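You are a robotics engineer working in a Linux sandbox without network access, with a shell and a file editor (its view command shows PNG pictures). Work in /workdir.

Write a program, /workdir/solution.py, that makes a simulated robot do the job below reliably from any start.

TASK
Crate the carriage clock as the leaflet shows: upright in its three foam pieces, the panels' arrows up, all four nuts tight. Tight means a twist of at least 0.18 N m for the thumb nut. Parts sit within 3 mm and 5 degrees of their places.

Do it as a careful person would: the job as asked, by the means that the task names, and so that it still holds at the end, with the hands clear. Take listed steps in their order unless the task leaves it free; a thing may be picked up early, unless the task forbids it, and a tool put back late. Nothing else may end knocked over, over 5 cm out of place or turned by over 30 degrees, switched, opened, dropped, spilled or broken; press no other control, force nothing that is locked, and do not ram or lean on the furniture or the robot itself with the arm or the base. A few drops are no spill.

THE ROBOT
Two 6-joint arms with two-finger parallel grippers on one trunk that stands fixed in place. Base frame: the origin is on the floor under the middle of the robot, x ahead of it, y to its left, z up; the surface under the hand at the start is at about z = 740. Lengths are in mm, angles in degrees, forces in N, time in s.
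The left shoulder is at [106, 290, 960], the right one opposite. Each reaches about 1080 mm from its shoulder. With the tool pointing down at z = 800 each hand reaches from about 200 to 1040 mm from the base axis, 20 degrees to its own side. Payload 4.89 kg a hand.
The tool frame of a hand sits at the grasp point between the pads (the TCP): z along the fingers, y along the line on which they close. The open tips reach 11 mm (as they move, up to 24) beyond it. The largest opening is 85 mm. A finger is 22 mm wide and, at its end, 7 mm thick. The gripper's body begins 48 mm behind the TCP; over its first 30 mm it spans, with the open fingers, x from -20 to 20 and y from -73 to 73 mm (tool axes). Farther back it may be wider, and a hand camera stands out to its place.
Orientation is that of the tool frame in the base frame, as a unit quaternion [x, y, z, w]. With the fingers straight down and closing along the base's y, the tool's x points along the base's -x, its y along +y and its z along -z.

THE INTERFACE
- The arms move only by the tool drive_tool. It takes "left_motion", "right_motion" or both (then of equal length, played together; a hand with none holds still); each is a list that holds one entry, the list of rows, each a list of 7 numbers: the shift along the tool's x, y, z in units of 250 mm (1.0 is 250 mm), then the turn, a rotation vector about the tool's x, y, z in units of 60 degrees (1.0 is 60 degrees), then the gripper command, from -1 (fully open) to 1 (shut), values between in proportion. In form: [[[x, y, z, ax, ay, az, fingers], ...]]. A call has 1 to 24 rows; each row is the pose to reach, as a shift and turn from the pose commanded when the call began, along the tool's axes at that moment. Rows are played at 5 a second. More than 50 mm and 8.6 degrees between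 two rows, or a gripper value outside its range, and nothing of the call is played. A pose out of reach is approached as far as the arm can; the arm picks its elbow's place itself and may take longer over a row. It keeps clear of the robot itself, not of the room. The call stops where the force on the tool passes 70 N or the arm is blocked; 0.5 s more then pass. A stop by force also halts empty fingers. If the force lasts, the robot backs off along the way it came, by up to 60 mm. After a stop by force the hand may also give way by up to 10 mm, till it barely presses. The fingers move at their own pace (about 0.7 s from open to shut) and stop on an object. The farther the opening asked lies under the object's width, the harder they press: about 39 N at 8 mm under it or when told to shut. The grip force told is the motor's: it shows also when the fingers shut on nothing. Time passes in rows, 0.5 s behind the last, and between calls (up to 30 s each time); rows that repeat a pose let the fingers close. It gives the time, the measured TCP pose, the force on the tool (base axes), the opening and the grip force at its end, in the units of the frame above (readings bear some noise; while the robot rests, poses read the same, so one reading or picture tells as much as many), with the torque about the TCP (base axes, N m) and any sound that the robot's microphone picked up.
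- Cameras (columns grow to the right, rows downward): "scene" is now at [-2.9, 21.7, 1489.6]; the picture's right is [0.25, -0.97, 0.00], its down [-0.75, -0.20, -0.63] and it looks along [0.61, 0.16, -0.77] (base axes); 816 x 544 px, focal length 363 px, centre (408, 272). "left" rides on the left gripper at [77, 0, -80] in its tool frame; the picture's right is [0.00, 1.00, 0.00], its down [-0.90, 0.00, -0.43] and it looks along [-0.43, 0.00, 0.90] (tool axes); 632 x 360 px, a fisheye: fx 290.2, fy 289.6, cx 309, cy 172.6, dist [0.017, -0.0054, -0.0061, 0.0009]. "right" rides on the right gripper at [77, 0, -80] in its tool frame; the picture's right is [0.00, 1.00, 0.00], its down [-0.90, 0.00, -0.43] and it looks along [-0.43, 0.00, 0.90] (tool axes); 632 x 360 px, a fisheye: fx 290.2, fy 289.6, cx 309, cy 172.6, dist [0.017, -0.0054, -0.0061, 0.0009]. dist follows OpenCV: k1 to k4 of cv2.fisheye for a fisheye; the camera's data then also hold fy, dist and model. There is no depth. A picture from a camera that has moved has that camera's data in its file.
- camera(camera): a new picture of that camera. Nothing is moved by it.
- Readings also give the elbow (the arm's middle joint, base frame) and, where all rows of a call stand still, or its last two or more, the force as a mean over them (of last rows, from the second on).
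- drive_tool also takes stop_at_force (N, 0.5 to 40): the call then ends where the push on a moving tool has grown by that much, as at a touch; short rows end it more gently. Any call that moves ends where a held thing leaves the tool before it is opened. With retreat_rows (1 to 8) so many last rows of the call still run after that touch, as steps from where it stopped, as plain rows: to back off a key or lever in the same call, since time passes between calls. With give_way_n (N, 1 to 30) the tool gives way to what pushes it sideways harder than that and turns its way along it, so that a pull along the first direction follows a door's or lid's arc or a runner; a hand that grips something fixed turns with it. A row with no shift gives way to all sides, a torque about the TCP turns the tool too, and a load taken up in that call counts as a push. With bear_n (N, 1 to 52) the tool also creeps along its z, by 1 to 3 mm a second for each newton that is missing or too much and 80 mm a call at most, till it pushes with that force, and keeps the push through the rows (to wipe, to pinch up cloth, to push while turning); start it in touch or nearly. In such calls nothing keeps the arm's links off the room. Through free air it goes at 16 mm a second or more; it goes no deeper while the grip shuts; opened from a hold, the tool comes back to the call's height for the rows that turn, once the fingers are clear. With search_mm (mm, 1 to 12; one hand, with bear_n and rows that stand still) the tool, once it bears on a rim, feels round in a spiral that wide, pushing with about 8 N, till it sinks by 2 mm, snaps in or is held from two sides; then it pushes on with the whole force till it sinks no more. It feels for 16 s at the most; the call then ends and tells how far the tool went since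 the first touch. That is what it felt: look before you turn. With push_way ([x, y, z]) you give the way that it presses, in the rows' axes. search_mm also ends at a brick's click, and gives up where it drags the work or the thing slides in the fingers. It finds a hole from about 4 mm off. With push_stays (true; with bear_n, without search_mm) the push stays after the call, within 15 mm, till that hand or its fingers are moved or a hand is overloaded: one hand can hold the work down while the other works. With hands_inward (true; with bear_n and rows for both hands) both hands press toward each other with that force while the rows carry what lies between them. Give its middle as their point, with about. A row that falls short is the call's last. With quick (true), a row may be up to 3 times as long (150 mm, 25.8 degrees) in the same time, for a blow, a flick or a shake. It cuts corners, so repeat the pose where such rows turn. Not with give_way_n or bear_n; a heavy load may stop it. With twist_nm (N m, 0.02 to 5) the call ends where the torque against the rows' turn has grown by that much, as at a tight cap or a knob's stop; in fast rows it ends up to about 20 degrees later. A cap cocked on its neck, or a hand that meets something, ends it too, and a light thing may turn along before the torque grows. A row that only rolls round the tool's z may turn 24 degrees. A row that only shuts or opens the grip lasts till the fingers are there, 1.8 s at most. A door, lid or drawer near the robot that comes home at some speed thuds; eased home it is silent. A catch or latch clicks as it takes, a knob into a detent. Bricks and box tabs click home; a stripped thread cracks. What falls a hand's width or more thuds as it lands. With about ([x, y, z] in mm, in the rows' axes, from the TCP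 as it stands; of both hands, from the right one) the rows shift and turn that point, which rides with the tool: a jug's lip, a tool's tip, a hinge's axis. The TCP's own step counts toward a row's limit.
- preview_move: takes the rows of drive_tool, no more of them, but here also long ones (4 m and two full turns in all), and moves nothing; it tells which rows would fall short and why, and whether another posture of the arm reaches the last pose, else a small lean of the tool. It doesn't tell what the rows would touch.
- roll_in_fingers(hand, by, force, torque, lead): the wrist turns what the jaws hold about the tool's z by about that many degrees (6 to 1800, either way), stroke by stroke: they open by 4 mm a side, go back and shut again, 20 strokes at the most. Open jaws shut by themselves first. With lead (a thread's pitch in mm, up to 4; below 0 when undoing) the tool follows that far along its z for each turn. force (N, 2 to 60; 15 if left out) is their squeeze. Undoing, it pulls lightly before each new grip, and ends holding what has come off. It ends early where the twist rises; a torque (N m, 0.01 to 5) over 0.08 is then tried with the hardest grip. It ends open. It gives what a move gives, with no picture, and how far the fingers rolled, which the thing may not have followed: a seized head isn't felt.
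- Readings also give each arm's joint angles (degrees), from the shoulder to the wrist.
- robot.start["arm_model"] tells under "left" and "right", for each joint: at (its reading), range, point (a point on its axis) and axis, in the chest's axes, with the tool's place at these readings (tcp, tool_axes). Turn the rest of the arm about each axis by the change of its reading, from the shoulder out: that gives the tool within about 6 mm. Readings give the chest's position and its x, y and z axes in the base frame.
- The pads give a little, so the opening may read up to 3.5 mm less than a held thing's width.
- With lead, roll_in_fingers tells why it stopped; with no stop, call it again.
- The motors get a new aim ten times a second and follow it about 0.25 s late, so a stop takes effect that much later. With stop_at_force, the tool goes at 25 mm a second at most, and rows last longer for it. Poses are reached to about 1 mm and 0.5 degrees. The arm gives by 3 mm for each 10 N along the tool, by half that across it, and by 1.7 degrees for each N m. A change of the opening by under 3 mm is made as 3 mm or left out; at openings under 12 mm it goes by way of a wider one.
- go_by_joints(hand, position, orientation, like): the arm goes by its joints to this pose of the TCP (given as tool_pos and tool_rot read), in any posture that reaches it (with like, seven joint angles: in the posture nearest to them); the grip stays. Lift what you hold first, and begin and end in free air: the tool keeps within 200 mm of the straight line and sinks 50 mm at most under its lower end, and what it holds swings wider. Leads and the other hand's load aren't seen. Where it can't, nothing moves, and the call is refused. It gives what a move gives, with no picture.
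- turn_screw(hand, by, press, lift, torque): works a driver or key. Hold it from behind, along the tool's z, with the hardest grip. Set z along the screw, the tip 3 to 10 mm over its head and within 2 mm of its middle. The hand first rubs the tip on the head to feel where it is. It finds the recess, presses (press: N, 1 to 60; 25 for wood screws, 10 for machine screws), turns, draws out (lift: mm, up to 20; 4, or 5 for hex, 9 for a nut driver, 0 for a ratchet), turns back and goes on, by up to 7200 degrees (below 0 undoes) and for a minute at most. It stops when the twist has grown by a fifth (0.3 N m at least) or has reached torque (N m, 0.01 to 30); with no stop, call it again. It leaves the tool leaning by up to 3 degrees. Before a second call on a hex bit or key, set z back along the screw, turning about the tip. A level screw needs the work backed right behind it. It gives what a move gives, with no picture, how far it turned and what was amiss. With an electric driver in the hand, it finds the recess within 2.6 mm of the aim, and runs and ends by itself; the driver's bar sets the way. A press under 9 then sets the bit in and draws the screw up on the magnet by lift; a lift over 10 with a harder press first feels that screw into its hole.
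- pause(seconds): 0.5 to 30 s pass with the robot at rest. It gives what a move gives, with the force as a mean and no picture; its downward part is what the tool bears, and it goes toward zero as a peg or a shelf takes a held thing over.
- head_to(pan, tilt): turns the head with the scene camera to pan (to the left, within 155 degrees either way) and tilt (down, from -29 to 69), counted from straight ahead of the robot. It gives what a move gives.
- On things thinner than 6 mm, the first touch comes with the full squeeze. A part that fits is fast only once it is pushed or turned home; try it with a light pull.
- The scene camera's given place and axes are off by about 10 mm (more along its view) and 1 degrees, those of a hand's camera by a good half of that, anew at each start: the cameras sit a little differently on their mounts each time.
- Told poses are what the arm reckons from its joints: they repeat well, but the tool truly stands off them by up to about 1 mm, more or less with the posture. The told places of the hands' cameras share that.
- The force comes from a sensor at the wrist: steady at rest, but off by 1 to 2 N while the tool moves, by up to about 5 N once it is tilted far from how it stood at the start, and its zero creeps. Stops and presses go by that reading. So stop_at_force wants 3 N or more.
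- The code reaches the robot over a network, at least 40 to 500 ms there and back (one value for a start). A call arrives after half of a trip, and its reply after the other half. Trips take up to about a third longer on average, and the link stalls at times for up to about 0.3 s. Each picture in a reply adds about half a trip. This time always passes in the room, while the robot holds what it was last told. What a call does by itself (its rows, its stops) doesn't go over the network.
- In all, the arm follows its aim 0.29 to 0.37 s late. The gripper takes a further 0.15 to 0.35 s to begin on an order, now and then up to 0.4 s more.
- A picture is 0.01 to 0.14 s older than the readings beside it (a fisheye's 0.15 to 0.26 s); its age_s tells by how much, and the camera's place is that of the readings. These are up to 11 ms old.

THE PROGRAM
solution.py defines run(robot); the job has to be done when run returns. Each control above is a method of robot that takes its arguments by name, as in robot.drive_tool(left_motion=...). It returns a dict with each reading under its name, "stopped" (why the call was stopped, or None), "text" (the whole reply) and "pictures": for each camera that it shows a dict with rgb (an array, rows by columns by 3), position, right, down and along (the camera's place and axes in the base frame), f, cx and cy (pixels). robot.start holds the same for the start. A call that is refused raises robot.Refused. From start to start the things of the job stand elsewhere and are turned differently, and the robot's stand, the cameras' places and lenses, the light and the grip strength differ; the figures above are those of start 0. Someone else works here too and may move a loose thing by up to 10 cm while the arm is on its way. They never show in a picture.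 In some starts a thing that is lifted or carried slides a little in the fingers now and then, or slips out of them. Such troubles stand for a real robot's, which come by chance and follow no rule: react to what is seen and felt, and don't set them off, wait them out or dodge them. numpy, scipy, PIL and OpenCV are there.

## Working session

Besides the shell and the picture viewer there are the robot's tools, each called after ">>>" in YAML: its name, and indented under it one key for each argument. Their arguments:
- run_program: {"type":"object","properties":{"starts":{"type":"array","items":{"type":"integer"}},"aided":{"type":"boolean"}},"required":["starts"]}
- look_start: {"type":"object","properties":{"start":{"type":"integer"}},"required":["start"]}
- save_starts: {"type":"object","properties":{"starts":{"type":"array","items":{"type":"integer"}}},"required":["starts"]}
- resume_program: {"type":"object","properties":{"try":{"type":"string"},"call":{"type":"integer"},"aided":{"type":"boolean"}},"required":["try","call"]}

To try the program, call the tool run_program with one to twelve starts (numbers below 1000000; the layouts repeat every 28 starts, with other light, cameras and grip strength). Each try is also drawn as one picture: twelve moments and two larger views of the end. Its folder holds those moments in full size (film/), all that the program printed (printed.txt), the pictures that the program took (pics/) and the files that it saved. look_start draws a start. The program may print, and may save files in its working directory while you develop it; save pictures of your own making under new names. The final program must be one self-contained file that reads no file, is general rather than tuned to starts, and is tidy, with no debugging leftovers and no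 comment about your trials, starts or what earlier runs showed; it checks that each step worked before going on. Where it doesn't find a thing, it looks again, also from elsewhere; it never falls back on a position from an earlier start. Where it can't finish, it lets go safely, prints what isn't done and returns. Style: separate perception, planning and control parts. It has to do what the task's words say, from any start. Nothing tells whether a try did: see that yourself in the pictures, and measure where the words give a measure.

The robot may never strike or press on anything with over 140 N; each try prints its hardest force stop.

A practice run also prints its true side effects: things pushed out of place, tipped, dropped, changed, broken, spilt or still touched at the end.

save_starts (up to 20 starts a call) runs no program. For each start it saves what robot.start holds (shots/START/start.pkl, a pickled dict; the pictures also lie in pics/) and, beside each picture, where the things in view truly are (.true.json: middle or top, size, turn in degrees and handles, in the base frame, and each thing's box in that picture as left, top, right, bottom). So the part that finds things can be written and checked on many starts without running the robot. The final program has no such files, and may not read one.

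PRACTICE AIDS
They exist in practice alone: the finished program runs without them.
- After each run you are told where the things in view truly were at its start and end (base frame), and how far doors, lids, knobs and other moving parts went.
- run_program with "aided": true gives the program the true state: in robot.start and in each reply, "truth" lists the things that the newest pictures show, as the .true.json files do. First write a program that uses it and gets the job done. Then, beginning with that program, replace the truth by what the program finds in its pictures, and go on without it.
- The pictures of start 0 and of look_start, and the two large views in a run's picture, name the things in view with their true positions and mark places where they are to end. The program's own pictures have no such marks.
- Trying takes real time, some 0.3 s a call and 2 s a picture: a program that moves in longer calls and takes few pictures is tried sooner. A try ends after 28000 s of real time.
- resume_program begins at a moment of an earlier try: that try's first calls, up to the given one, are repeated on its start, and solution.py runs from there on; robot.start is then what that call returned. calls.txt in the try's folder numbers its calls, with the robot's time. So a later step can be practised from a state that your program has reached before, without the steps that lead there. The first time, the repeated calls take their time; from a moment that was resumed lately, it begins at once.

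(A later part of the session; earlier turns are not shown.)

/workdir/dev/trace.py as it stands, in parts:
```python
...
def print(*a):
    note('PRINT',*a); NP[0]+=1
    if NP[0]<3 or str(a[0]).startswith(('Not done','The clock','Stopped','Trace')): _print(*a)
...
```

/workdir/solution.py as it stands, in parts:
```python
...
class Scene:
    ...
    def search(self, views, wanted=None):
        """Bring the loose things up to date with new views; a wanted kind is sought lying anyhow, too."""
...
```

```bash
cd /workdir; cat > dev/unused.py <<'EOF'
import ast,re,builtins
s=open('/workdir/solution.py').read(); t=ast.parse(s)
defs=set()
for n in ast.walk(t):
    if isinstance(n,(ast.FunctionDef,ast.ClassDef)): defs.add(n.name)
    if isinstance(n,ast.Name) and isinstance(n.ctx,ast.Store): defs.add(n.id)
    if isinstance(n,ast.Attribute) and isinstance(n.ctx,ast.Store): defs.add(n.attr)
    if isinstance(n,ast.arg): defs.add(n.arg)
    if isinstance(n,ast.alias): defs.add((n.asname or n.name).split('.')[0])
    if isinstance(n,ast.ExceptHandler) and n.name: defs.add(n.name)
loads={n.id for n in ast.walk(t) if isinstance(n,ast.Name) and isinstance(n.ctx,ast.Load)}
attrs={n.attr for n in ast.walk(t) if isinstance(n,ast.Attribute) and isinstance(n.ctx,ast.Load)}
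print('unused',sorted(defs-loads-attrs))
print('undefined',sorted(loads-defs-set(dir(builtins))))
for f in ast.walk(t):
    if isinstance(f,ast.FunctionDef):
        st={n.id for n in ast.walk(f) if isinstance(n,ast.Name) and isinstance(n.ctx,ast.Store)}|{a.arg for a in f.args.args}
        ld={n.id for n in ast.walk(f) if isinstance(n,ast.Name) and isinstance(n.ctx,ast.Load)}
        if st-ld-{'_','self'}: print(f.name,st-ld-{'_','self'})
print('long',[(k+1,len(l)) for k,l in enumerate(s.split('\n')) if len(l)>120])
print([l for l in s.split('\n') if re.search(r'note\(|traceback|dev\b|open\(|pickle|print\(',l)])
EOF
python3 dev/unused.py; grep -n "# dev" src/*.py | cut -c1-140
```

```text
unused ['_', '__post_init__', 'frame_with_z', 'tilt_of']
undefined []
long [(260, 123), (611, 121), (1871, 122), (1999, 121), (2001, 123), (2308, 129), (2487, 126)]
['                print(f"{slot.kind}: {setback}")', '        print(f"Stopped: {trouble}.")', '    print("Not done: " + ", ".join(slot.kind for slot in job.to_do) if job.to_do else "The clock is crated.")']
src/d_finding.py:347:        self.tried = tried  # dev
src/d_finding.py:351:                body.worth = worth  # dev
src/e_scene.py:160:        note("  track", part.kind, [round(t[0], 2) for t in tried], twist_between(start, part.T))  # dev
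src/e_scene.py:195:        note("  load", load.kind, np.round([t[0] for t in tried], 2), twist_between(pose(), found @ inv(start)))  # dev
src/e_scene.py:203:        note("  seated", part.kind, round(worth, 2), elsewhere, twist_between(part.slot.T, seated))  # dev
src/e_scene.py:254:        note("  crate", [round(t[0], 2) for t in tried], len(votes), twist_between(start[0], found[0]))  # dev
src/h_planner.py:351:        self.cost = cost  # dev
src/i_control.py:121:            note("  peck", self.tool[2, 3] - goal[2, 3])  # dev
src/j_job.py:197:        note("  short", short)  # dev
src/j_job.py:247:        note("  stands", (arm.tool - goal)[:3, 3])  # dev
src/j_job.py:277:            note("  off", off, (goal - arm.tool)[:3, 3])  # dev
src/j_job.py:296:        note("  height", arm.tool[2, 3] - goal[2, 3])  # dev
src/j_job.py:427:        note("  straighten", twist_between(part.slot.T, part.T))  # dev
src/j_job.py:438:            note("  overhang", overhang(collar), twist_between(collar.slot.T, collar.T))  # dev
src/j_job.py:452:                note("  twists", np.array([twist_between(p.slot.T, p.T)[5] for p in self.scene.packed("post")]))  # dev
src/j_job.py:481:        if not isinstance(trouble, Unfinished): print(traceback.format_exc()[-1500:])  # dev
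```

```bash
cd /workdir && ls && ls src dev && wc -l solution.py src/*.py && python3 dev/unused.py && awk 'length > 120 {print FILENAME": "FNR": "$0}' src/*.py
```

```text
__pycache__
dev
pics
runs
shots
solution.py
src
start0
dev:
build.py
collect.py
dv.py
ed.py
ex.py
exp1.py
exp2.py
head.py
lg
meas.py
mk
mont.py
near.py
posts.py
py
scenes
sets.py
show.py
tall.py
tappr.py
tarrows.py
tclock.py
tfind.py
tgroove.py
thidden.py
tload.py
tlying.py
tmiss.py
touches.py
tplan.py
trace.py
trank.py
tscene.py
tundo.py
unused.py
vfind.py
vs.py
x_collar.py
x_drop.py
x_drops2.py
x_probe.py
x_spread.py

src:
a_geometry.py
b_shapes.py
c_camera.py
d_finding.py
e_scene.py
f_reach.py
g_grasps.py
h_planner.py
i_control.py
j_job.py
  2641 solution.py
   163 src/a_geometry.py
   238 src/b_shapes.py
   400 src/c_camera.py
   359 src/d_finding.py
   264 src/e_scene.py
    92 src/f_reach.py
   142 src/g_grasps.py
   367 src/h_planner.py
   158 src/i_control.py
   483 src/j_job.py
  5307 total
unused ['_', '__post_init__', 'frame_with_z', 'tilt_of']
undefined []
long [(260, 123), (611, 121), (1871, 122), (1999, 121), (2001, 123), (2308, 129), (2487, 126)]
['                print(f"{slot.kind}: {setback}")', '        print(f"Stopped: {trouble}.")', '    print("Not done: " + ", ".join(slot.kind for slot in job.to_do) if job.to_do else "The clock is crated.")']
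src/b_shapes.py: 98:                     self.ridges.append([np.array([t, planes[1][j], planes[2][k]]) @ axes for t in (lo, hi)] + [normals[0]])
src/c_camera.py: 212:     keep[keep] = ~hidden(probes, view, screens, {"fingers": None, "panel": 1.0 - 1.3 * body.on_hand}.get(body.kind, 1.0))
src/h_planner.py: 226:         if joints is None or chain.solve(tools[-2]) is None or self.lifted(side, tools[0], load, Skyline(others)) is None:
src/h_planner.py: 355:         """The best way to take hold of a packed part, a post beside the panels in its grooves; None if there is none."""
src/h_planner.py: 357:         for (cost, plan), aside in itertools.product(self.picks([part], busy), (-17, 17) if part.kind == "post" else (0,)):
src/j_job.py: 142:         for heading, back, z in ((0, -50, 1010), (-80, 50, 1000), (-40, 90, 1020), (0, 40, 970), (40, 90, 1020), (80, 50, 1000)):
src/j_job.py: 325:         end = min((1, -1), key=lambda end: self.planner.awkward(arm.side, self.aim(plan, panel_by_corner(end, 0, 0, top, 6))))
```

```bash
cd /workdir && cat src/a_geometry.py && grep -rn "frame_with_z\|tilt_of" src dev --include=*.py | head -20
```

```text
import contextlib
import itertools
import math
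from collections import Counter
from dataclasses import dataclass, replace
from functools import cached_property, lru_cache

import cv2
import numpy as np
from scipy import ndimage
from scipy.linalg import block_diag
from scipy.spatial import cKDTree
from scipy.spatial.transform import Rotation


# ======================================================================
# Geometry (mm and degrees; a pose is a 4 x 4 matrix)
# ======================================================================

UP = np.array([0.0, 0.0, 1.0])
DOWN = np.diag([-1.0, 1.0, -1.0])     # fingers down, camera on the robot's side


def unit(v):
    v = np.asarray(v, float)
    return v / np.maximum(np.linalg.norm(v, axis=-1, keepdims=True), 1e-9)


def spin(rotvec):
    """Rotation matrix of a rotation vector given in degrees."""
    return Rotation.from_rotvec(np.asarray(rotvec, float), degrees=True).as_matrix()


def rot_x(angle):
    c, s = math.cos(math.radians(angle)), math.sin(math.radians(angle))
    return np.array([[1.0, 0, 0], [0, c, -s], [0, s, c]])


def rot_y(angle):
    c, s = math.cos(math.radians(angle)), math.sin(math.radians(angle))
    return np.array([[c, 0, s], [0, 1.0, 0], [-s, 0, c]])


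def rot_z(angle):
    c, s = math.cos(math.radians(angle)), math.sin(math.radians(angle))
    return np.array([[c, -s, 0], [s, c, 0], [0, 0, 1.0]])


def rotvec_of(rot):
    return Rotation.from_matrix(rot[:3, :3]).as_rotvec(degrees=True)


def pose(position=(0, 0, 0), rot=None):
    T = np.eye(4)
    T[:3, 3] = position
    if rot is not None:
        T[:3, :3] = rot
    return T


def flat_pose(x, y, z, yaw=0.0):
    return pose((x, y, z), rot_z(yaw))


def inv(T):
    return pose(-T[:3, :3].T @ T[:3, 3], T[:3, :3].T)


def poses(positions, rots):
    """A stack of poses."""
    positions, rots = np.asarray(positions, float), np.asarray(rots, float)
    T = np.zeros(np.broadcast_shapes(positions.shape[:-1], rots.shape[:-2]) + (4, 4))
    T[..., :3, :3], T[..., :3, 3], T[..., 3, 3] = rots, positions, 1.0
    return T


def apply(T, points):
    return np.asarray(points, float) @ T[:3, :3].T + T[:3, 3]


def shifted(T, by):
    """The pose moved by a vector of the outer frame."""
    return pose(T[:3, 3] + np.asarray(by, float), T[:3, :3])


def yaw_of(T):
    return math.degrees(math.atan2(T[1, 0], T[0, 0]))


def tilt_of(T):
    return math.degrees(math.acos(np.clip(T[2, 2], -1, 1)))


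def stood_up(T):
    """A pose without its tilt."""
    return flat_pose(*T[:3, 3], yaw_of(T))


def wrap(angle, period=360.0):
    return (angle + period / 2) % period - period / 2


def gap(A, B):
    """Distance and angle between two poses."""
    return (float(np.linalg.norm(A[:3, 3] - B[:3, 3])),
            float(np.linalg.norm(rotvec_of(A[:3, :3].T @ B[:3, :3]))))


def blend(A, B, share):
    turn = rotvec_of(A[:3, :3].T @ B[:3, :3])
    return pose(A[:3, 3] + share * (B[:3, 3] - A[:3, 3]), A[:3, :3] @ spin(share * turn))


def frame_with_z(z, x_hint=(1.0, 0.0, 0.0)):
    """A rotation with the given z axis and its x axis nearest to the hint."""
    z = unit(z)
    x = np.asarray(x_hint, float) - z * np.dot(x_hint, z)
    if np.linalg.norm(x) < 1e-3:
        x = np.cross(z, (0.0, 1.0, 0.1))
    x = unit(x)
    return np.column_stack([x, np.cross(z, x), z])


def box_distance(points, boxes):
    """Distance of each point to the nearest of some axis-aligned boxes, negative inside."""
    middle, half = boxes.mean(1), (boxes[:, 1] - boxes[:, 0]) / 2
    x, y, z = (np.abs(points[:, k] - middle[:, k, None]) - half[:, k, None] for k in range(3))
    outside = np.sqrt(np.maximum(x, 0) ** 2 + np.maximum(y, 0) ** 2 + np.maximum(z, 0) ** 2)
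    return (outside + np.minimum(np.maximum(np.maximum(x, y), z), 0)).min(0)


def grown(boxes, margin):
    return boxes + np.array([[-margin], [margin]])


def within(points, bounds, margin):
    """Which points lie in a box, or within a margin of it."""
    inside = (points > bounds[0] - margin) & (points < bounds[1] + margin)
    return inside[:, 0] & inside[:, 1] & inside[:, 2]


def grid_points(*axes):
    return np.stack(np.meshgrid(*axes, indexing="ij"), -1).reshape(-1, len(axes))


def lean_of(tool):
    """The rotation vector that leans a tool from straight down to where it points."""
    axis = np.cross(-UP, tool[:3, 2])
    return unit(axis) * math.degrees(math.acos(np.clip(-tool[2, 2], -1, 1)))


def heading_of(tool):
    """A tool's turn about its own axis, counted like a yaw: 0 with the camera on the robot's side."""
    return yaw_of(spin(-lean_of(tool)) @ tool[:3, :3] @ DOWN)


def tool_pose(position, heading=0.0, lean=(0.0, 0.0, 0.0)):
    return pose(position, spin(lean) @ rot_z(heading) @ DOWN)


def backed(tool, distance):
    """A tool pose drawn back along the fingers."""
    return tool @ pose((0.0, 0.0, -distance))
src/a_geometry.py:90:def tilt_of(T):
src/a_geometry.py:114:def frame_with_z(z, x_hint=(1.0, 0.0, 0.0)):
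dev/trace.py:59:    note('== plan',p.part.kind,p.side,'slot' if p.slot else 'bench %s'%p.goal[:3,3],np.int_(p.part.centre),'tilt %.0f'%tilt_of(p.part.world),'lean',p.grasp.lean,'heading %.0f'%heading_of(p.pick),'open',p.opening_in,p.opening_out,'cost',getattr(job.planner,'cost',0))
dev/tfind.py:14:    tilt=tilt_of(b.world); dt=min(abs(tilt-t['tilt']),abs(180-tilt-t['tilt']) if b.kind=='post' else 999)
dev/x_drops2.py:32:                    result='NO PLAN %s'%[(np.int_(b.centre).tolist(),round(tilt_of(b.T)),round(getattr(b,'worth',0),2)) for b in parts]; break
dev/x_drops2.py:36:                result='ok (tilt %.0f)'%tilt_of(plan.part.T); self.put_back(); break
dev/vs.py:19:                print(s,b.kind,np.int_(b.centre),'tilt %.0f'%tilt_of(b.T),'axes z',b.T[2,:2],'dir',b.T[:3,2],'cost %.0f'%c)
```

```bash
cd /workdir && cat src/b_shapes.py && cat dev/build.py && cat dev/py && cat dev/mk
```

```text
from a_geometry import *


# ======================================================================
# Shapes of the parts and of the hand
# ======================================================================

class Shape:
    """A rigid shape made of blocks (x0, x1, y0, y1, z0, z1), less some cut-outs.

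    It holds boxes that hide things, solids for clearance tests, and points along its
    edges for matching with pictures. Rings (x, y, z, radius, facing) are circular edges
    of a face that looks up (1) or down (-1), a hole's with a negative radius;
    rods (x, y, z0, z1, radius) are upright cylinders, seen by their outline.
    Points lie a step apart, but no edge has fewer than least.
    """

    def __init__(self, blocks=(), cuts=(), rings=(), rods=(), extras=(), step=3.0, least=2):
        self.boxes = np.zeros((0, 2, 3))
        self.ridges = []          # straight convex edges: both ends and the normal of one face
        self._rows = []
        if len(blocks):
            self._add_blocks(np.reshape(blocks, (-1, 3, 2)), np.reshape(cuts, (-1, 3, 2)), step, least)
        for x, y, z, radius, facing in rings:
            for a in np.linspace(0, 2 * np.pi, int(max(12, 7 * radius / step)), endpoint=False):
                c, s = math.cos(a), math.sin(a)
                wall = (c, s, 0) if radius > 0 else facing * UP
                self._add_point((x + radius * c, y + radius * s, z), (-s, c, 0), facing * UP, wall, (99, 99), 0)
        for x, y, z0, z1, radius in rods:
            for z, side in itertools.product(np.arange(z0 + 1, z1, step), (-radius, radius)):
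                self._add_point((x, y, z), UP, 0 * UP, 0 * UP, (99, 99), side)
        rows = np.array(self._rows)
        self.points, self.tangents = rows[:, 0:3], rows[:, 3:6]
        self.normals = rows[:, 6:12].reshape(-1, 2, 3)
        self.face_widths, self.bulge = rows[:, 12:14], rows[:, 14]
        self.samples = np.random.default_rng(0).permutation(np.flatnonzero(self.bulge == 0))
        self.solids = np.concatenate([self.boxes, np.reshape(extras, (-1, 3, 2)).transpose(0, 2, 1)])
        self.screens = self.boxes if len(blocks) else self.solids
        self.bounds = np.array([self.solids[:, 0].min(0), self.solids[:, 1].max(0)])
        self.corners = grid_points(*self.bounds.T)
        self.hull = np.concatenate([grid_points(*box.T) for box in self.solids])
        self.centre = self.bounds.mean(0)
        self.radius = float(np.linalg.norm(self.bounds[1] - self.centre))
        inner = (self.points - 2.5 * self.normals.sum(1))[self.samples]
        self.inner = inner[box_distance(inner, self.solids) < 0]

    def _add_point(self, point, tangent, normal_a, normal_b, widths, bulge):
        self._rows.append([*point, *tangent, *normal_a, *normal_b, *widths, bulge])

    def _add_blocks(self, blocks, cuts, step, least):
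        planes = [np.unique(np.concatenate([blocks[:, k].ravel(), cuts[:, k].ravel()])) for k in range(3)]
        middles = np.stack(np.meshgrid(*[(p[1:] + p[:-1]) / 2 for p in planes], indexing="ij"), -1)

        def covered(boxes):
            inside = (middles[..., None, :] > boxes[:, :, 0]) & (middles[..., None, :] < boxes[:, :, 1])
            return inside.all(-1).any(-1)

        full = covered(blocks) & ~covered(cuts)
        self.boxes = self._merge_cells(full.copy(), planes)
        for axis in range(3):
            order = [axis, (axis + 1) % 3, (axis + 2) % 3]
            self._add_edges(np.pad(full, 1).transpose(order), [planes[k] for k in order], np.eye(3)[order], step, least)

    @staticmethod
    def _merge_cells(left, planes):
        boxes = []
        while left.any():
            lo = np.argwhere(left)[0]
            hi = lo + 1
            for axis in range(3):
                while hi[axis] < left.shape[axis]:
                    wider = hi + np.eye(3, dtype=int)[axis]
                    if not left[tuple(map(slice, lo, wider))].all():
                        break
                    hi = wider
            left[tuple(map(slice, lo, hi))] = False
            boxes.append([[planes[k][end[k]] for k in range(3)] for end in (lo, hi)])
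        return np.array(boxes, float)

    def _add_edges(self, full, planes, axes, step, least):
        """Edges along axes[0] lie where one or three of the four cells round a grid line are solid."""
        for j, k in itertools.product(range(len(planes[1])), range(len(planes[2]))):
            around = full[1:-1, j:j + 2, k:k + 2]
            start = 0
            for pattern, run in itertools.groupby(map(tuple, around.reshape(-1, 4))):
                first, start = start, start + len(list(run))
                if sum(pattern) not in (1, 3):
                    continue
                convex = sum(pattern) == 1
                a, b = divmod(pattern.index(convex), 2)
                sign = -1 if convex else 1
                normals = sign * (2 * a - 1) * axes[1], sign * (2 * b - 1) * axes[2]
                cells = full[first + 1]
                widths = (self._face_width(cells[j] != cells[j + 1], planes[2], k, b),
                          self._face_width(cells[:, k] != cells[:, k + 1], planes[1], j, a))
                lo, hi = planes[0][first], planes[0][start]
                if convex:
                    self.ridges.append([np.array([t, planes[1][j], planes[2][k]]) @ axes for t in (lo, hi)] + [normals[0]])
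                count = int(max(least, round((hi - lo) / step)))
                for t in np.linspace(lo, hi, 2 * count + 1)[1::2]:
                    point = np.array([t, planes[1][j], planes[2][k]]) @ axes
                    self._add_point(point, axes[0], *normals, widths, 0)

    @staticmethod
    def _face_width(is_face, plane, index, upward):
        end = index
        while is_face[end + upward]:
            end += 1 if upward else -1
        return abs(plane[end] - plane[index])


def block(length, width, z0, z1, x=0.0, y=0.0):
    return (x - length / 2, x + length / 2, y - width / 2, y + width / 2, z0, z1)


TABLE_Z = 740.0
CORNERS = [(-1, -1), (1, -1), (1, 1), (-1, 1)]
ROD_OFFSET = 68.0
ROD_XY = [(ROD_OFFSET * a, ROD_OFFSET * b) for a, b in CORNERS]
DECK_Z = 26.0
ROD_TOP_Z = 172.0
NUT_HEIGHT = 16.0


def foam(height, cuts):
    notches = [block(23, 23, 0, height, 63 * a, 63 * b) for a, b in CORNERS]
    return Shape([block(126, 126, 0, height)], notches + cuts)


# Each part has its origin in the middle of its underside (a post: in its middle).
SHAPES = {
    "base": Shape([block(170, 170, 16, DECK_Z)]
                  + [block(40, 40, 0, 16, 64 * a, 64 * b) for a, b in CORNERS]
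                  + [block(104, 10, DECK_Z, 34, y=79 * a) for a in (-1, 1)]
                  + [block(10, 104, DECK_Z, 34, x=79 * a) for a in (-1, 1)],
                  rings=[(x, y, ROD_TOP_Z, -2.8, 1) for x, y in ROD_XY],
                  rods=[(x, y, DECK_Z + 10, ROD_TOP_Z - 3, 2.8) for x, y in ROD_XY],
                  extras=[block(6, 6, DECK_Z, ROD_TOP_Z, x, y) for x, y in ROD_XY]),
    "cradle": foam(34, [block(51, 51, 12, 34)]),
    "collar": foam(54, [block(51, 51, 0, 54)]),
    "pad": foam(20, [block(30, 36, 0, 20, x=30 * a) for a in (-1, 1)]),
    "clock": Shape([block(47, 47, 0.9, 6), block(44.6, 44.6, 6, 62.5), block(47, 47, 62.5, 66.8)],
                   extras=[block(44, 44, 0, 1), block(30, 6, 66.8, 75)]),
    "post": Shape([block(30, 30, -55, 55)],
                  [block(8, 8, -55, 55), block(12, 8, -55, 55, x=15), block(8, 12, -55, 55, y=15)]),
    "panel": Shape([block(116, 6, 0, 109)]),
    "top": Shape([block(170, 170, 0, 6), block(90, 18, 6, 20)], rings=[(x, y, 6, -4.2, 1) for x, y in ROD_XY]),
    "bar": Shape([block(170, 24, 0, 12)], rings=[(ROD_OFFSET * a, 0, 12, -4.2, 1) for a in (-1, 1)]),
    "nut": Shape(rings=[(0, 0, NUT_HEIGHT, 13.6, 1), (0, 0, NUT_HEIGHT, -3.0, 1), (0, 0, 5, 13.6, -1),
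                        (0, 0, 0, 8.5, -1), (0, 0, 0, -3.0, -1)],
                 rods=[(0, 0, 6, NUT_HEIGHT, 13.6), (0, 0, 0, 4, 8.5)],
                 extras=[block(*size, 5, NUT_HEIGHT) for size in ((26, 7), (23, 13), (13, 23), (7, 26))]
                 + [block(12, 12, 0, 5)], step=2.5),
    "pegboard": Shape([block(110, 110, 0, 8)], extras=[block(6, 6, 8, 26, 34 * a, 34 * b) for a, b in CORNERS]),
    "rack": Shape([block(150, 150, 0, 6)]),
}
# A held panel is seen edge on, so that only its short edges tell where it is.
HELD_SHAPES = {"panel": Shape([block(116, 6, 0, 109)], least=14)}
# The turns upside down that leave a shape the same.
END_OVER_END = pose(rot=rot_z(90) @ rot_x(180))
FLIPS = {"post": END_OVER_END,
         **{kind: pose(2 * SHAPES[kind].centre, rot_x(180)) for kind in ("collar", "pad", "panel", "bar")}}


def tip_reach(opening):
    """How far the finger tips reach beyond the TCP; they swing on a four-bar linkage."""
    return -32.6 + math.sqrt(57.15 ** 2 - (min(opening, 86) / 2 - 5.2) ** 2)


def both_fingers(blocks):
    return blocks + [(x0, x1, -y1, -y0, z0, z1) for x0, x1, y0, y1, z0, z1 in blocks]


@lru_cache(maxsize=None)
def hand_shape(opening):
    """Fingers, links, body and camera in the tool frame, for an opening in whole mm."""
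    half, tip = opening / 2, tip_reach(opening)
    links = [(-11, 11, half, half + 7.5, tip - 42, tip),
             (-11, 11, half, half + 14, tip - 44, tip - 9),
             (-14, 14, half, half + 31, tip - 62, tip - 44),
             (-19, 19, min(half + 2, 20), (half + 104) / 2, -70, tip - 58),
             (-19, 19, 0, 73, -105, -66)]
    body = [block(40, 50, -105, -48), block(76, 44, -190, -100), block(44, 76, -190, -100),
            block(62, 62, -190, -100), (-56, -30, -16, 16, -125, -87),
            (30, 64, -6, 6, -134, -108), (62, 100, -15, 15, -125, -88)]
    return Shape(both_fingers(links) + body, step=5.0)


def pad_shape(opening):
    """The two grey finger pads as the hand's own camera sees them."""
    half, tip = opening / 2, tip_reach(opening)
    return Shape(both_fingers([(-10.8, 10.8, half + 0.1, half + 6.9, tip - 38.2, tip - 3.4)]), step=1.5)


@dataclass(eq=False)
class Body:
    """A shape at a pose T: in the base frame, in the frame of the body it sits on, or in a hand's tool frame."""
    kind: str
    T: np.ndarray
    on_hand: bool = False
    shape: Shape = None
    sits_on: object = None
    slot: object = None           # its place on that body
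    support: float = 0.0
    only_in: object = None

    def __post_init__(self):
        self.shape = self.shape or SHAPES[self.kind]

    @property
    def world(self):
        return self.sits_on.T @ self.T if self.sits_on else self.T

    def pose_in(self, view):
        return view.tool @ self.T if self.on_hand else self.world

    @property
    def centre(self):
        return apply(self.world, self.shape.centre)

    @property
    def corners(self):
        return apply(self.world, self.shape.corners)


def clearance(shape, T, bodies, enough=12.0):
    """The least gap between a shape at a pose and some bodies, negative where they overlap."""
    least = enough
    for body in bodies:
        if np.linalg.norm(apply(T, shape.centre) - body.centre) > shape.radius + body.shape.radius + enough:
            continue
        between = inv(body.world) @ T
        for a, b, D in ((shape, body.shape, between), (body.shape, shape, inv(between))):
            points = apply(D, a.points)
            points = points[within(points, b.bounds, max(least, 0.0))]
            if len(points):
                least = min(least, float(box_distance(points, b.solids).min()))
    return least
"""build.py [--final] [extra.py ...]: concatenate src modules (+ dev extras) into solution.py"""
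import sys,glob,re,os
final='--final' in sys.argv
extras=[a for a in sys.argv[1:] if not a.startswith('--')]
out=[]
for f in sorted(glob.glob('/workdir/src/[a-z]_*.py'))+extras:
    s=open(f).read()
    s=re.sub(r'^from (?:[a-z]_\w+) import \*\n+','',s,flags=re.M)
    if final: s=''.join(l for l in s.splitlines(True) if not l.rstrip().endswith('# dev'))
    out.append(s.strip('\n')+'\n')
open('/workdir/solution.py','w').write('\n\n'.join(out))
compile(open('/workdir/solution.py').read(),'solution.py','exec')
print('built',sum(o.count('\n') for o in out),'lines')
#!/bin/bash
cd /workdir; PYTHONDONTWRITEBYTECODE=1 PYTHONPATH=/workdir/dev:/workdir/src:$PYTHONPATH exec python "$@"
#!/bin/bash
# mk [STOP] [RESUME state file] [extra.py]: traced dev build
cd /workdir; echo "STOP=${1:-99}; RESUME='${2}'" > /tmp/cfg.py; dev/py dev/build.py /tmp/cfg.py dev/trace.py $3
```

```bash
cd /workdir && cat src/j_job.py
```

```text
from i_control import *


# ======================================================================
# Control: the job
# ======================================================================

PARKED = {"left": tool_pose((400, 700, 1080)), "right": tool_pose((400, -700, 1080))}
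SURVEY_ROWS = ((400, 5), (510, 20), (640, 15), (780, 0))     # x and lean of the tool
SURVEY_Z, SURVEY_APART = 1060.0, 560.0
BEFORE_DIAL = tool_pose((0, -45, 190), 90)      # in the base's frame
THREAD_PITCH, NUT_TORQUE = 1.0, 0.3
MOST_ATTEMPTS = 12      # at one slot
MOST_TWIST = 2.8        # of a post on its rod
MOST_SLIP, MOST_TIP = 5.0, 3.5       # of a part in the fingers, on its way in
GROOVE_PECKS = (0, 1.1, -1.1, 0, 2.2, -2.2, 3.3, -3.3)       # across a groove, which has 1 mm to spare each way


class Setback(Exception):
    """A step that did not work; with a place, things there have to be looked for anew."""

    def __init__(self, reason, place=None):
        super().__init__(reason)
        self.place = place


class Unfinished(Exception):
    """A step that did not work in several attempts."""


class Job:
    """Packs the crate, one hand at a time."""

    def __init__(self, robot):
        self.link = Link(robot)
        self.arms = {side: Arm(self.link, side) for side in PARKED}
        self.scene = Scene()
        self.planner = Planner(self.scene, {side: arm.chain for side, arm in self.arms.items()})
        self.slots = leaflet()
        self.arm = None         # the one at work
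        self.surveys = 0

    @property
    def to_do(self):
        filled = [part.slot for part in self.scene.packed()]
        return [slot for slot in self.slots if slot not in filled]

    @property
    def side(self):
        return self.arm and self.arm.side

    def run(self):
        self.scene.begin(self.survey())
        self.search_bench("base")
        self.search_bench("post", rounds=1)
        attempts = Counter()
        while self.to_do:
            slot = self.to_do[0]
            if attempts[slot] == MOST_ATTEMPTS:
                raise Unfinished(f"the {slot.kind} could not be put in")
            if slot.kind == "top" and not attempts[slot]:
                self.square_posts()
            attempts[slot] += 1
            try:
                self.pack(slot)
            except Setback as setback:
                print(f"{slot.kind}: {setback}")
                self.recover(setback, slot.kind)

    def finish(self):
        """Let go of what is held, and take the hands clear."""
        with contextlib.suppress(Setback, self.link.robot.Refused):
            if self.arm and self.arm.load:
                self.put_back()
            self.park()

    # ---------------------------------------------------------------- moving about

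    def park(self):
        if self.arm:
            self.travel(PARKED[self.arm.side])
            self.arm = None

    def work_with(self, side):
        """Bring one arm to work with the other out of its way, and let it see for itself where the crate is."""
        if self.arm is not self.arms[side]:
            self.park()
            self.arm = self.arms[side]
            self.travel(self.planner.within_reach(side, tool_pose(self.scene.base.T[:3, 3] + (-40, 0, 230))))
            self.see_crate()

    def travel(self, goal):
        """Go over everything to a tool pose; the way down to it stops at a touch."""
        arm = self.arm
        for _ in range(3):
            points = [arm.tool] + self.planner.route(arm.side, arm.tool, goal, arm.load)
            down = points[-2][2, 3] > goal[2, 3] + 1 and np.linalg.norm((goal - points[-2])[:2, 3]) < 3
            stopped = arm.move(*points[1:len(points) - down]) or down and arm.touch((goal, 40), force=5)
            if not stopped:
                return
            if stopped == FELL_SHORT:
                arm.rise(70)
                arm.unwind()
            elif LOAD_LEFT not in stopped:
                arm.rise(30)
                break
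            if arm.load:
                self.see_load()
        raise Setback("the way was blocked", arm.tool[:3, 3])

    # ---------------------------------------------------------------- looking

    def survey(self):
        """Both hands take pictures all over the bench, each time from other places."""
        self.park()
        shift, heading = ((0, 0), (-100, 50), (50, -50))[self.surveys % 3]
        self.surveys += 1
        views = {arm: [] for arm in self.arms.values()}
        for column, y in enumerate((600, 390, 180)):
            for x, lean in SURVEY_ROWS[::-1 if column % 2 else 1]:
                paths = {}
                for arm, offset, sign in zip(views, (0, -SURVEY_APART), (1, -1)):
                    tool = tool_pose((x, y + offset + shift, SURVEY_Z), sign * heading, (0, lean, 0))
                    paths[arm] = arm.legs([self.planner.within_reach(arm.side, tool)])[0]
                self.link.drive(paths)
                for arm in views:
                    views[arm].append(arm.look())
        self.link.drive({arm: arm.legs([PARKED[arm.side]])[0] for arm in views})
        return list(views.values())

    def search_bench(self, kind, rounds=3):
        """Survey the bench anew while things of a kind are missing."""
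        for _ in range(rounds):
            if self.scene.lacking(kind):
                self.scene.search(sum(self.survey(), []), kind if kind != "base" else None)
        if not self.scene.base:
            raise Unfinished("the crate's base was not found")

    def look_around(self, place):
        """Pictures of a place from several sides."""
        views = []
        for heading, back, z in ((0, -50, 1010), (-80, 50, 1000), (-40, 90, 1020), (0, 40, 970), (40, 90, 1020), (80, 50, 1000)):
            tool = at_height(tool_pose(place, heading) @ pose((back, 0, 0)), z + 70 * bool(self.arm.load))
            self.travel(self.planner.within_reach(self.arm.side, at_most(tool, self.planner.front)))
            views.append(self.arm.look())
        return views

    def see_crate(self, view=None):
        """Find out where the crate stands; tells whether one view was enough."""
        if self.scene.track_crate([view or self.arm.look()], self.arm.load):
            return True
        views = self.look_around(self.scene.base.T[:3, 3])
        if not self.scene.track_crate(views, self.arm.load) and not self.scene.find_crate(views):
            raise Setback("the crate is not where it was")
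        return False

    def see_load(self):
        """Find out how the held part lies in the fingers."""
        arm, hold = self.arm, HOLDS[self.arm.load.kind]
        view = arm.look()
        worth = self.scene.track_load(arm.load, view, hold.soft)
        if not (worth > GONE if hold.soft else abs(arm.opening - hold.width) < 4):
            kind, arm.load = arm.load.kind, None
            arm.set_opening(hold.openings[0])
            raise Setback(f"the {kind} left the fingers", arm.tool[:3, 3])
        return view

    # ---------------------------------------------------------------- handling

    def fetch(self, plan):
        """Go to a part, look at it closely, take it and lift it."""
        self.work_with(plan.side)
        self.approach(plan)
        self.take(plan)
        self.lift(plan)

    def approach(self, plan):
        arm, part, views = self.arm, plan.part, []
        arm.ask_opening(plan.opening_in)
        self.travel(backed(plan.pick, HOVERS[0]))
        for hover in HOVERS:
            planned = plan.pick
            if views and arm.touch((backed(planned, hover), 40)):
                self.draw_back(plan, f"something lies over the {part.kind}")
            views.append(arm.look())
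            seen = self.scene.track_crate(views) if part.sits_on else self.scene.track(part, views) > SEEN
            if not seen or self.scene.rules_out(part, views[-1]):
                self.draw_back(plan, f"the {part.kind} is not where it was")
            if max(gap(planned, plan.pick)) > 6:
                arm.move(backed(arm.tool, HOVERS[0] + 5 - hover), step=15)
                raise Setback(f"the {part.kind} lies otherwise than planned")

    def take(self, plan):
        arm, part, hold = self.arm, plan.part, HOLDS[plan.part.kind]
        arm.touch((backed(plan.pick, 30), 6), (backed(plan.pick, 12), 20), (plan.pick, 3))
        short = twist_between(plan.pick, arm.tool)
        note("  short", short)  # dev
        if np.linalg.norm(short[:3]) > 4:
            self.draw_back(plan, f"the fingers did not get to the {part.kind}")
        arm.set_opening(hold.width if hold.soft else 0)
        if abs(arm.opening - hold.width) > 4:
            arm.set_opening(plan.opening_in)
            self.draw_back(plan, f"the fingers did not close on the {part.kind}")
        in_hand = inv(plan.grasp.T @ twist_pose(short * (1, 0, 1, 0, 1, 0)))
        arm.load = Body(part.kind, in_hand, True, HELD_SHAPES.get(part.kind))
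        self.taken_from = arm.tool @ in_hand

    def lift(self, plan):
        """Lift what was taken over everything, unless something else hangs on it."""
        arm, part, start = self.arm, plan.part, self.arm.tool
        in_rack = part.kind == "panel" and set_down(part.kind, part.T[None])[1][0]
        free = stood_up(part.T) @ inv(part.T) @ start if in_rack else shifted(start, self.planner.way_out(part))
        over = self.planner.lifted(arm.side, free, arm.load, Skyline(self.scene.without(part)))
        way = [(free, 2)] * (gap(start, free)[0] > 1) + [(shifted(free, UP * 40) if over is None else over, 30)]
        stopped = arm.touch(*way, force=HOLDS[part.kind].lift)
        if stopped and stopped != FELL_SHORT and LOAD_LEFT not in stopped:
            arm.touch((start, 4), force=8)
            arm.set_opening(plan.opening_in)
            arm.load = None
            self.draw_back(plan, f"the {part.kind} is caught")
        self.scene.bodies.remove(part)
        self.see_load()

    def draw_back(self, plan, reason):
        """Take the open hand away from a part, which is then looked for anew and taken otherwise."""
        self.planner.failed_picks.append(plan.pick)
        behind = -(inv(plan.pick) @ self.arm.tool)[2, 3]
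        self.arm.move(backed(self.arm.tool, np.clip(HOVERS[0] - behind, 5, 70)), step=15)
        raise Setback(reason, plan.part.centre)

    def let_go(self, opening):
        """Open the hand and lift it off; gives the part as a body of the scene."""
        arm = self.arm
        part = Body(arm.load.kind, arm.tool @ arm.load.T)
        arm.set_opening(opening)
        arm.load = None
        self.scene.bodies.append(part)
        arm.move(shifted(arm.tool, UP * 25), shifted(arm.tool, UP * 60), step=15)
        return part

    def stand_on_bench(self, plan):
        arm = self.arm
        self.travel(shifted(plan.goal @ inv(arm.load.T), UP * 25))
        self.see_load()
        goal = plan.goal @ inv(arm.load.T)
        arm.touch((shifted(goal, UP * 10), 5), (shifted(goal, -UP * 6), 1.5), force=3)
        note("  stands", (arm.tool - goal)[:3, 3])  # dev
        part = self.let_go(plan.opening_out)
        part.T = set_down(part.kind, plan.goal[None])[0][0]

    def put_back(self):
        """Return the held part to where it was taken."""
        arm = self.arm
        goal = self.taken_from @ inv(arm.load.T)
        arm.move(*self.planner.route(arm.side, arm.tool, shifted(goal, UP * 60), arm.load))
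        arm.touch((shifted(goal, UP * 12), 20), (shifted(goal, -UP * 3), 1.5))
        self.let_go(HOLDS[arm.load.kind].openings[-1])

    # ---------------------------------------------------------------- putting in

    def aim(self, plan, in_slot=pose()):
        """The tool's pose when the held part is in its slot, or at a pose in the slot's frame."""
        slot = plan.slot
        return self.scene.base.T @ shifted(slot.T, (*slot.bias, 0)) @ in_slot @ plan.goal @ inv(self.arm.load.T)

    def line_up(self, plan):
        """Bring the held part from over the rods to just over its slot, by pictures that show both."""
        arm, slot = self.arm, plan.slot
        self.travel(shifted(self.aim(plan), UP * (slot.over_rods + 22)))
        for look in range(4):
            view = self.see_load()
            if slot.kind != "top" and not self.see_crate(view):
                self.travel(shifted(self.aim(plan), UP * (slot.over_rods + 22)))
                continue
            goal = shifted(self.aim(plan), UP * (slot.entry + 11))
            off = np.linalg.norm((goal - arm.tool)[:2, 3]) + gap(goal, arm.tool)[1]
            note("  off", off, (goal - arm.tool)[:3, 3])  # dev
            if abs(arm.tool[2, 3] - goal[2, 3]) < 5 and (off < 2.5 or look >= 2):
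                return
            if arm.touch((at_height(goal, max(arm.tool[2, 3] - 3, goal[2, 3] + 6)), 4), (goal, 40), force=5):
                arm.rise(20)
                break
        self.see_load()
        raise Setback(f"something is in the {slot.kind}'s way", self.scene.base.T[:3, 3])

    def lower(self, slot, goal):
        """Lower the held part, slowly at first and past each ledge; tells how far over the goal it stopped."""
        arm, end = self.arm, slot.release or -2.5
        level, borne = arm.tool[2, 3] - goal[2, 3], arm.push + 0.7 * slot.push
        for rim in (level, *slot.ledges, 2):
            over, under = np.clip((rim + 4, rim - 4 - slot.push / 3), end, level)
            stretches = (shifted(goal, UP * over), 40), (shifted(goal, UP * under), 1.5)
            if under < level and (arm.touch(*stretches, force=slot.push) or arm.push > borne):
                break
            level = under
        note("  height", arm.tool[2, 3] - goal[2, 3])  # dev
        return arm.tool[2, 3] - goal[2, 3]

    def slide_in(self, plan, goal):
        """Lower the held part to its seat, pecking round for the way where it sticks; tells whether it got there."""
        arm, slot, stuck_at, lowest = self.arm, plan.slot, math.inf, goal[2, 3] - MOST_SLIP
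        for _ in range(10):
            if self.lower(slot, goal) < slot.near:
                return True
            self.see_load()
            goal = at_height(goal, self.aim(plan)[2, 3])
            height = arm.tool[2, 3] - goal[2, 3]
            if height < slot.near:
                return True
            if goal[2, 3] < lowest or gap(goal, self.aim(plan))[1] > MOST_TIP:
                return False
            if height > stuck_at - 1.5:
                bottom = max(height - 3 - slot.push / 2, -2.5)
                ways = [shifted(goal, self.scene.base.T[:3, :3] @ aside + UP * bottom) for aside in slot.asides]
                found = arm.peck(ways, slot.push, 1.5, height - bottom - 2.5)
                if found is None:
                    return height < slot.near + 4
                goal, height = at_height(ways[found], goal[2, 3]), math.inf
            stuck_at = height
        return False

    def start_panel(self, plan):
        """Feel one lower corner of a panel into its groove, then the other; gives the tool's pose at the seat."""
        arm, top = self.arm, plan.slot.entry
        end = min((1, -1), key=lambda end: self.planner.awkward(arm.side, self.aim(plan, panel_by_corner(end, 0, 0, top, 6))))

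        def by_corner(*where):
            return self.aim(plan, panel_by_corner(end, *where))

        arm.touch((by_corner(-2, 0, top + 4, 6), 2.5))
        first = arm.peck([by_corner(-2, aside, top - 5, 6) for aside in GROOVE_PECKS], 3.5, 0.7, 2)
        if first is None:
            return None
        aside = GROOVE_PECKS[first]
        arm.touch((by_corner(0.1, aside, top - 5, 4), 1.2), force=7)
        ways = [(0.1 + 0.15 * k, aside, top - 12, 4, across / 2) for k, across in enumerate(GROOVE_PECKS)]
        second = arm.peck([by_corner(*way) for way in ways], 3.5, 0.7, 2)
        if second is None:
            return None
        outward, swing = ways[second][0] / 2, ways[second][4]
        arm.touch((by_corner(outward, aside, top - 12, 0, swing), 1.5), force=plan.slot.push)
        return by_corner(outward, aside, 0, 0, swing)

    def start_nut(self, slot, goal):
        """Set a nut on its rod, feeling round for it where it bears; tells whether it got on."""
        arm = self.arm
        self.lower(slot, goal)
        for width in (2, 3, 4):
            if arm.tool[2, 3] - goal[2, 3] > 10:
                arm.feel_in(width)
        return arm.tool[2, 3] - goal[2, 3] <= 10

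    def insert(self, plan):
        """Bring the held part to its seat, or as near to it as it goes if it can't be drawn out again."""
        arm, slot = self.arm, plan.slot
        for _ in range(1 if slot.kind == "post" else 2):
            self.line_up(plan)
            goal = self.start_panel(plan) if slot.kind == "panel" else self.aim(plan)
            if goal is not None and (self.start_nut(slot, goal) if slot.kind == "nut" else self.slide_in(plan, goal)):
                return
            over = at_height(arm.tool, self.aim(plan)[2, 3] + slot.over_rods + 22)
            if all(arm.touch((over, 20), force=slot.push + 3) for _ in range(4)):
                return
        raise Setback(f"the {slot.kind} did not go in", self.scene.base.T[:3, 3])

    def run_down(self):
        """Turn a nut that sits on its rod until it is tight; tells whether it got so."""
        arm = self.arm
        for call in range(5):
            reply = arm.roll(1080, THREAD_PITCH, NUT_TORQUE)
            if TIGHT in (reply["stopped"] or ""):
                return True
            if not call:
                arm.rise(2.5)
        return False

    def check(self, part, slot):
        """Look whether a part that was let go sits in its slot; in doubt, from several sides."""
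        scene, views = self.scene, [self.arm.look()]
        if slot.kind == "clock":
            self.travel(self.planner.within_reach(self.side, scene.base.T @ BEFORE_DIAL))
            views.append(self.arm.look())
        if not (scene.seat(part, slot, views) or scene.seat(part, slot, views + self.look_around(scene.base.centre))):
            slot.widen()
            raise Setback(f"the {slot.kind} does not sit right", scene.base.centre)

    # ---------------------------------------------------------------- the steps

    def choose(self, slot):
        """The next move toward filling a slot; what lies in the crate is taken out first."""
        if not self.scene.loose(slot.kind):
            self.search_bench(slot.kind, rounds=1)
        parts, inside = self.scene.loose(slot.kind), self.planner.in_the_way()
        if not parts:
            self.scene.doubted.clear()
            raise Setback(f"no {slot.kind} was found")
        others, own = [part for part in inside if part not in parts], [part for part in inside if part in parts]
        plan = (others and self.planner.by_way_of_bench(others, self.side)[1]
                or own and self.planner.next_move(own, slot, self.side)
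                or self.planner.next_move(parts, slot, self.side))
        if not plan:
            self.scene.doubt(parts[0])
            raise Setback(f"no way was found to take the {slot.kind}", parts[0].centre)
        return plan

    def pack(self, slot):
        """One attempt at filling a slot, or one move on the way to that."""
        plan = self.choose(slot)
        self.fetch(plan)
        if not plan.slot:
            self.stand_on_bench(plan)
            return
        self.insert(plan)
        fast = slot.kind != "nut" or self.run_down()
        part = self.let_go(plan.opening_out)
        if not fast:
            raise Setback("the nut does not get tight", part.centre)
        self.check(part, slot)
        if slot.kind == "collar":
            self.centre_collar(1.25)

    def straighten(self, plan, lift):
        """Take hold of a packed part that is a little off its place, and set it right."""
        self.work_with(plan.side)
        arm, part = self.arm, plan.part
        self.approach(plan)
        note("  straighten", twist_between(part.slot.T, part.T))  # dev
        self.take(plan)
        part.T = part.slot.T
        goal, arm.load = part.world @ inv(arm.load.T), None
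        arm.move(shifted(arm.tool, UP * lift), shifted(goal, UP * lift), goal, step=2)
        arm.set_opening(plan.opening_in)
        arm.rise(70)

    def centre_collar(self, allowed):
        """Move a collar that juts out so far that the posts may catch on it."""
        for collar in self.scene.packed("collar") * 3:
            note("  overhang", overhang(collar), twist_between(collar.slot.T, collar.T))  # dev
            plan = overhang(collar) > allowed and self.planner.in_place(collar, self.side)
            if not plan:
                return
            with contextlib.suppress(Setback):
                self.straighten(plan, lift=6)
                self.see_crate()

    def square_posts(self):
        """Turn back the posts that the panels have twisted on their rods."""
        for _ in range(5):
            with contextlib.suppress(Setback):
                self.scene.track_crate(self.look_around(self.scene.base.T[:3, 3]))
                post = max(self.scene.packed("post"), key=twist)
                note("  twists", np.array([twist_between(p.slot.T, p.T)[5] for p in self.scene.packed("post")]))  # dev
                plan = twist(post) > MOST_TWIST and self.planner.in_place(post, self.side)
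                if not plan:
                    return
                self.straighten(plan, lift=0)

    def recover(self, setback, kind):
        """Free the hand, and look anew at the place where a step failed; a shifted cradle means starting over."""
        scene = self.scene
        if self.arm and self.arm.load:
            self.put_back()
        if setback.place is not None:
            with contextlib.suppress(Setback):
                self.work_with(self.planner.side_for(setback.place, self.side))
                views = self.look_around(setback.place)
                at_crate = np.linalg.norm((setback.place - scene.base.centre)[:2]) < 120 and scene.track_crate(views)
                scene.search(views, kind)
                if at_crate and scene.cradle_shifted(views):
                    scene.unpack(*scene.packed())
                elif at_crate and kind == "post":
                    self.centre_collar(0.8)


def run(robot):
    job = Job(robot)
    try:
        job.run()
    except Exception as trouble:
        print(f"Stopped: {trouble}.")
        if not isinstance(trouble, Unfinished): print(traceback.format_exc()[-1500:])  # dev
    job.finish()
    print("Not done: " + ", ".join(slot.kind for slot in job.to_do) if job.to_do else "The clock is crated.")
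```

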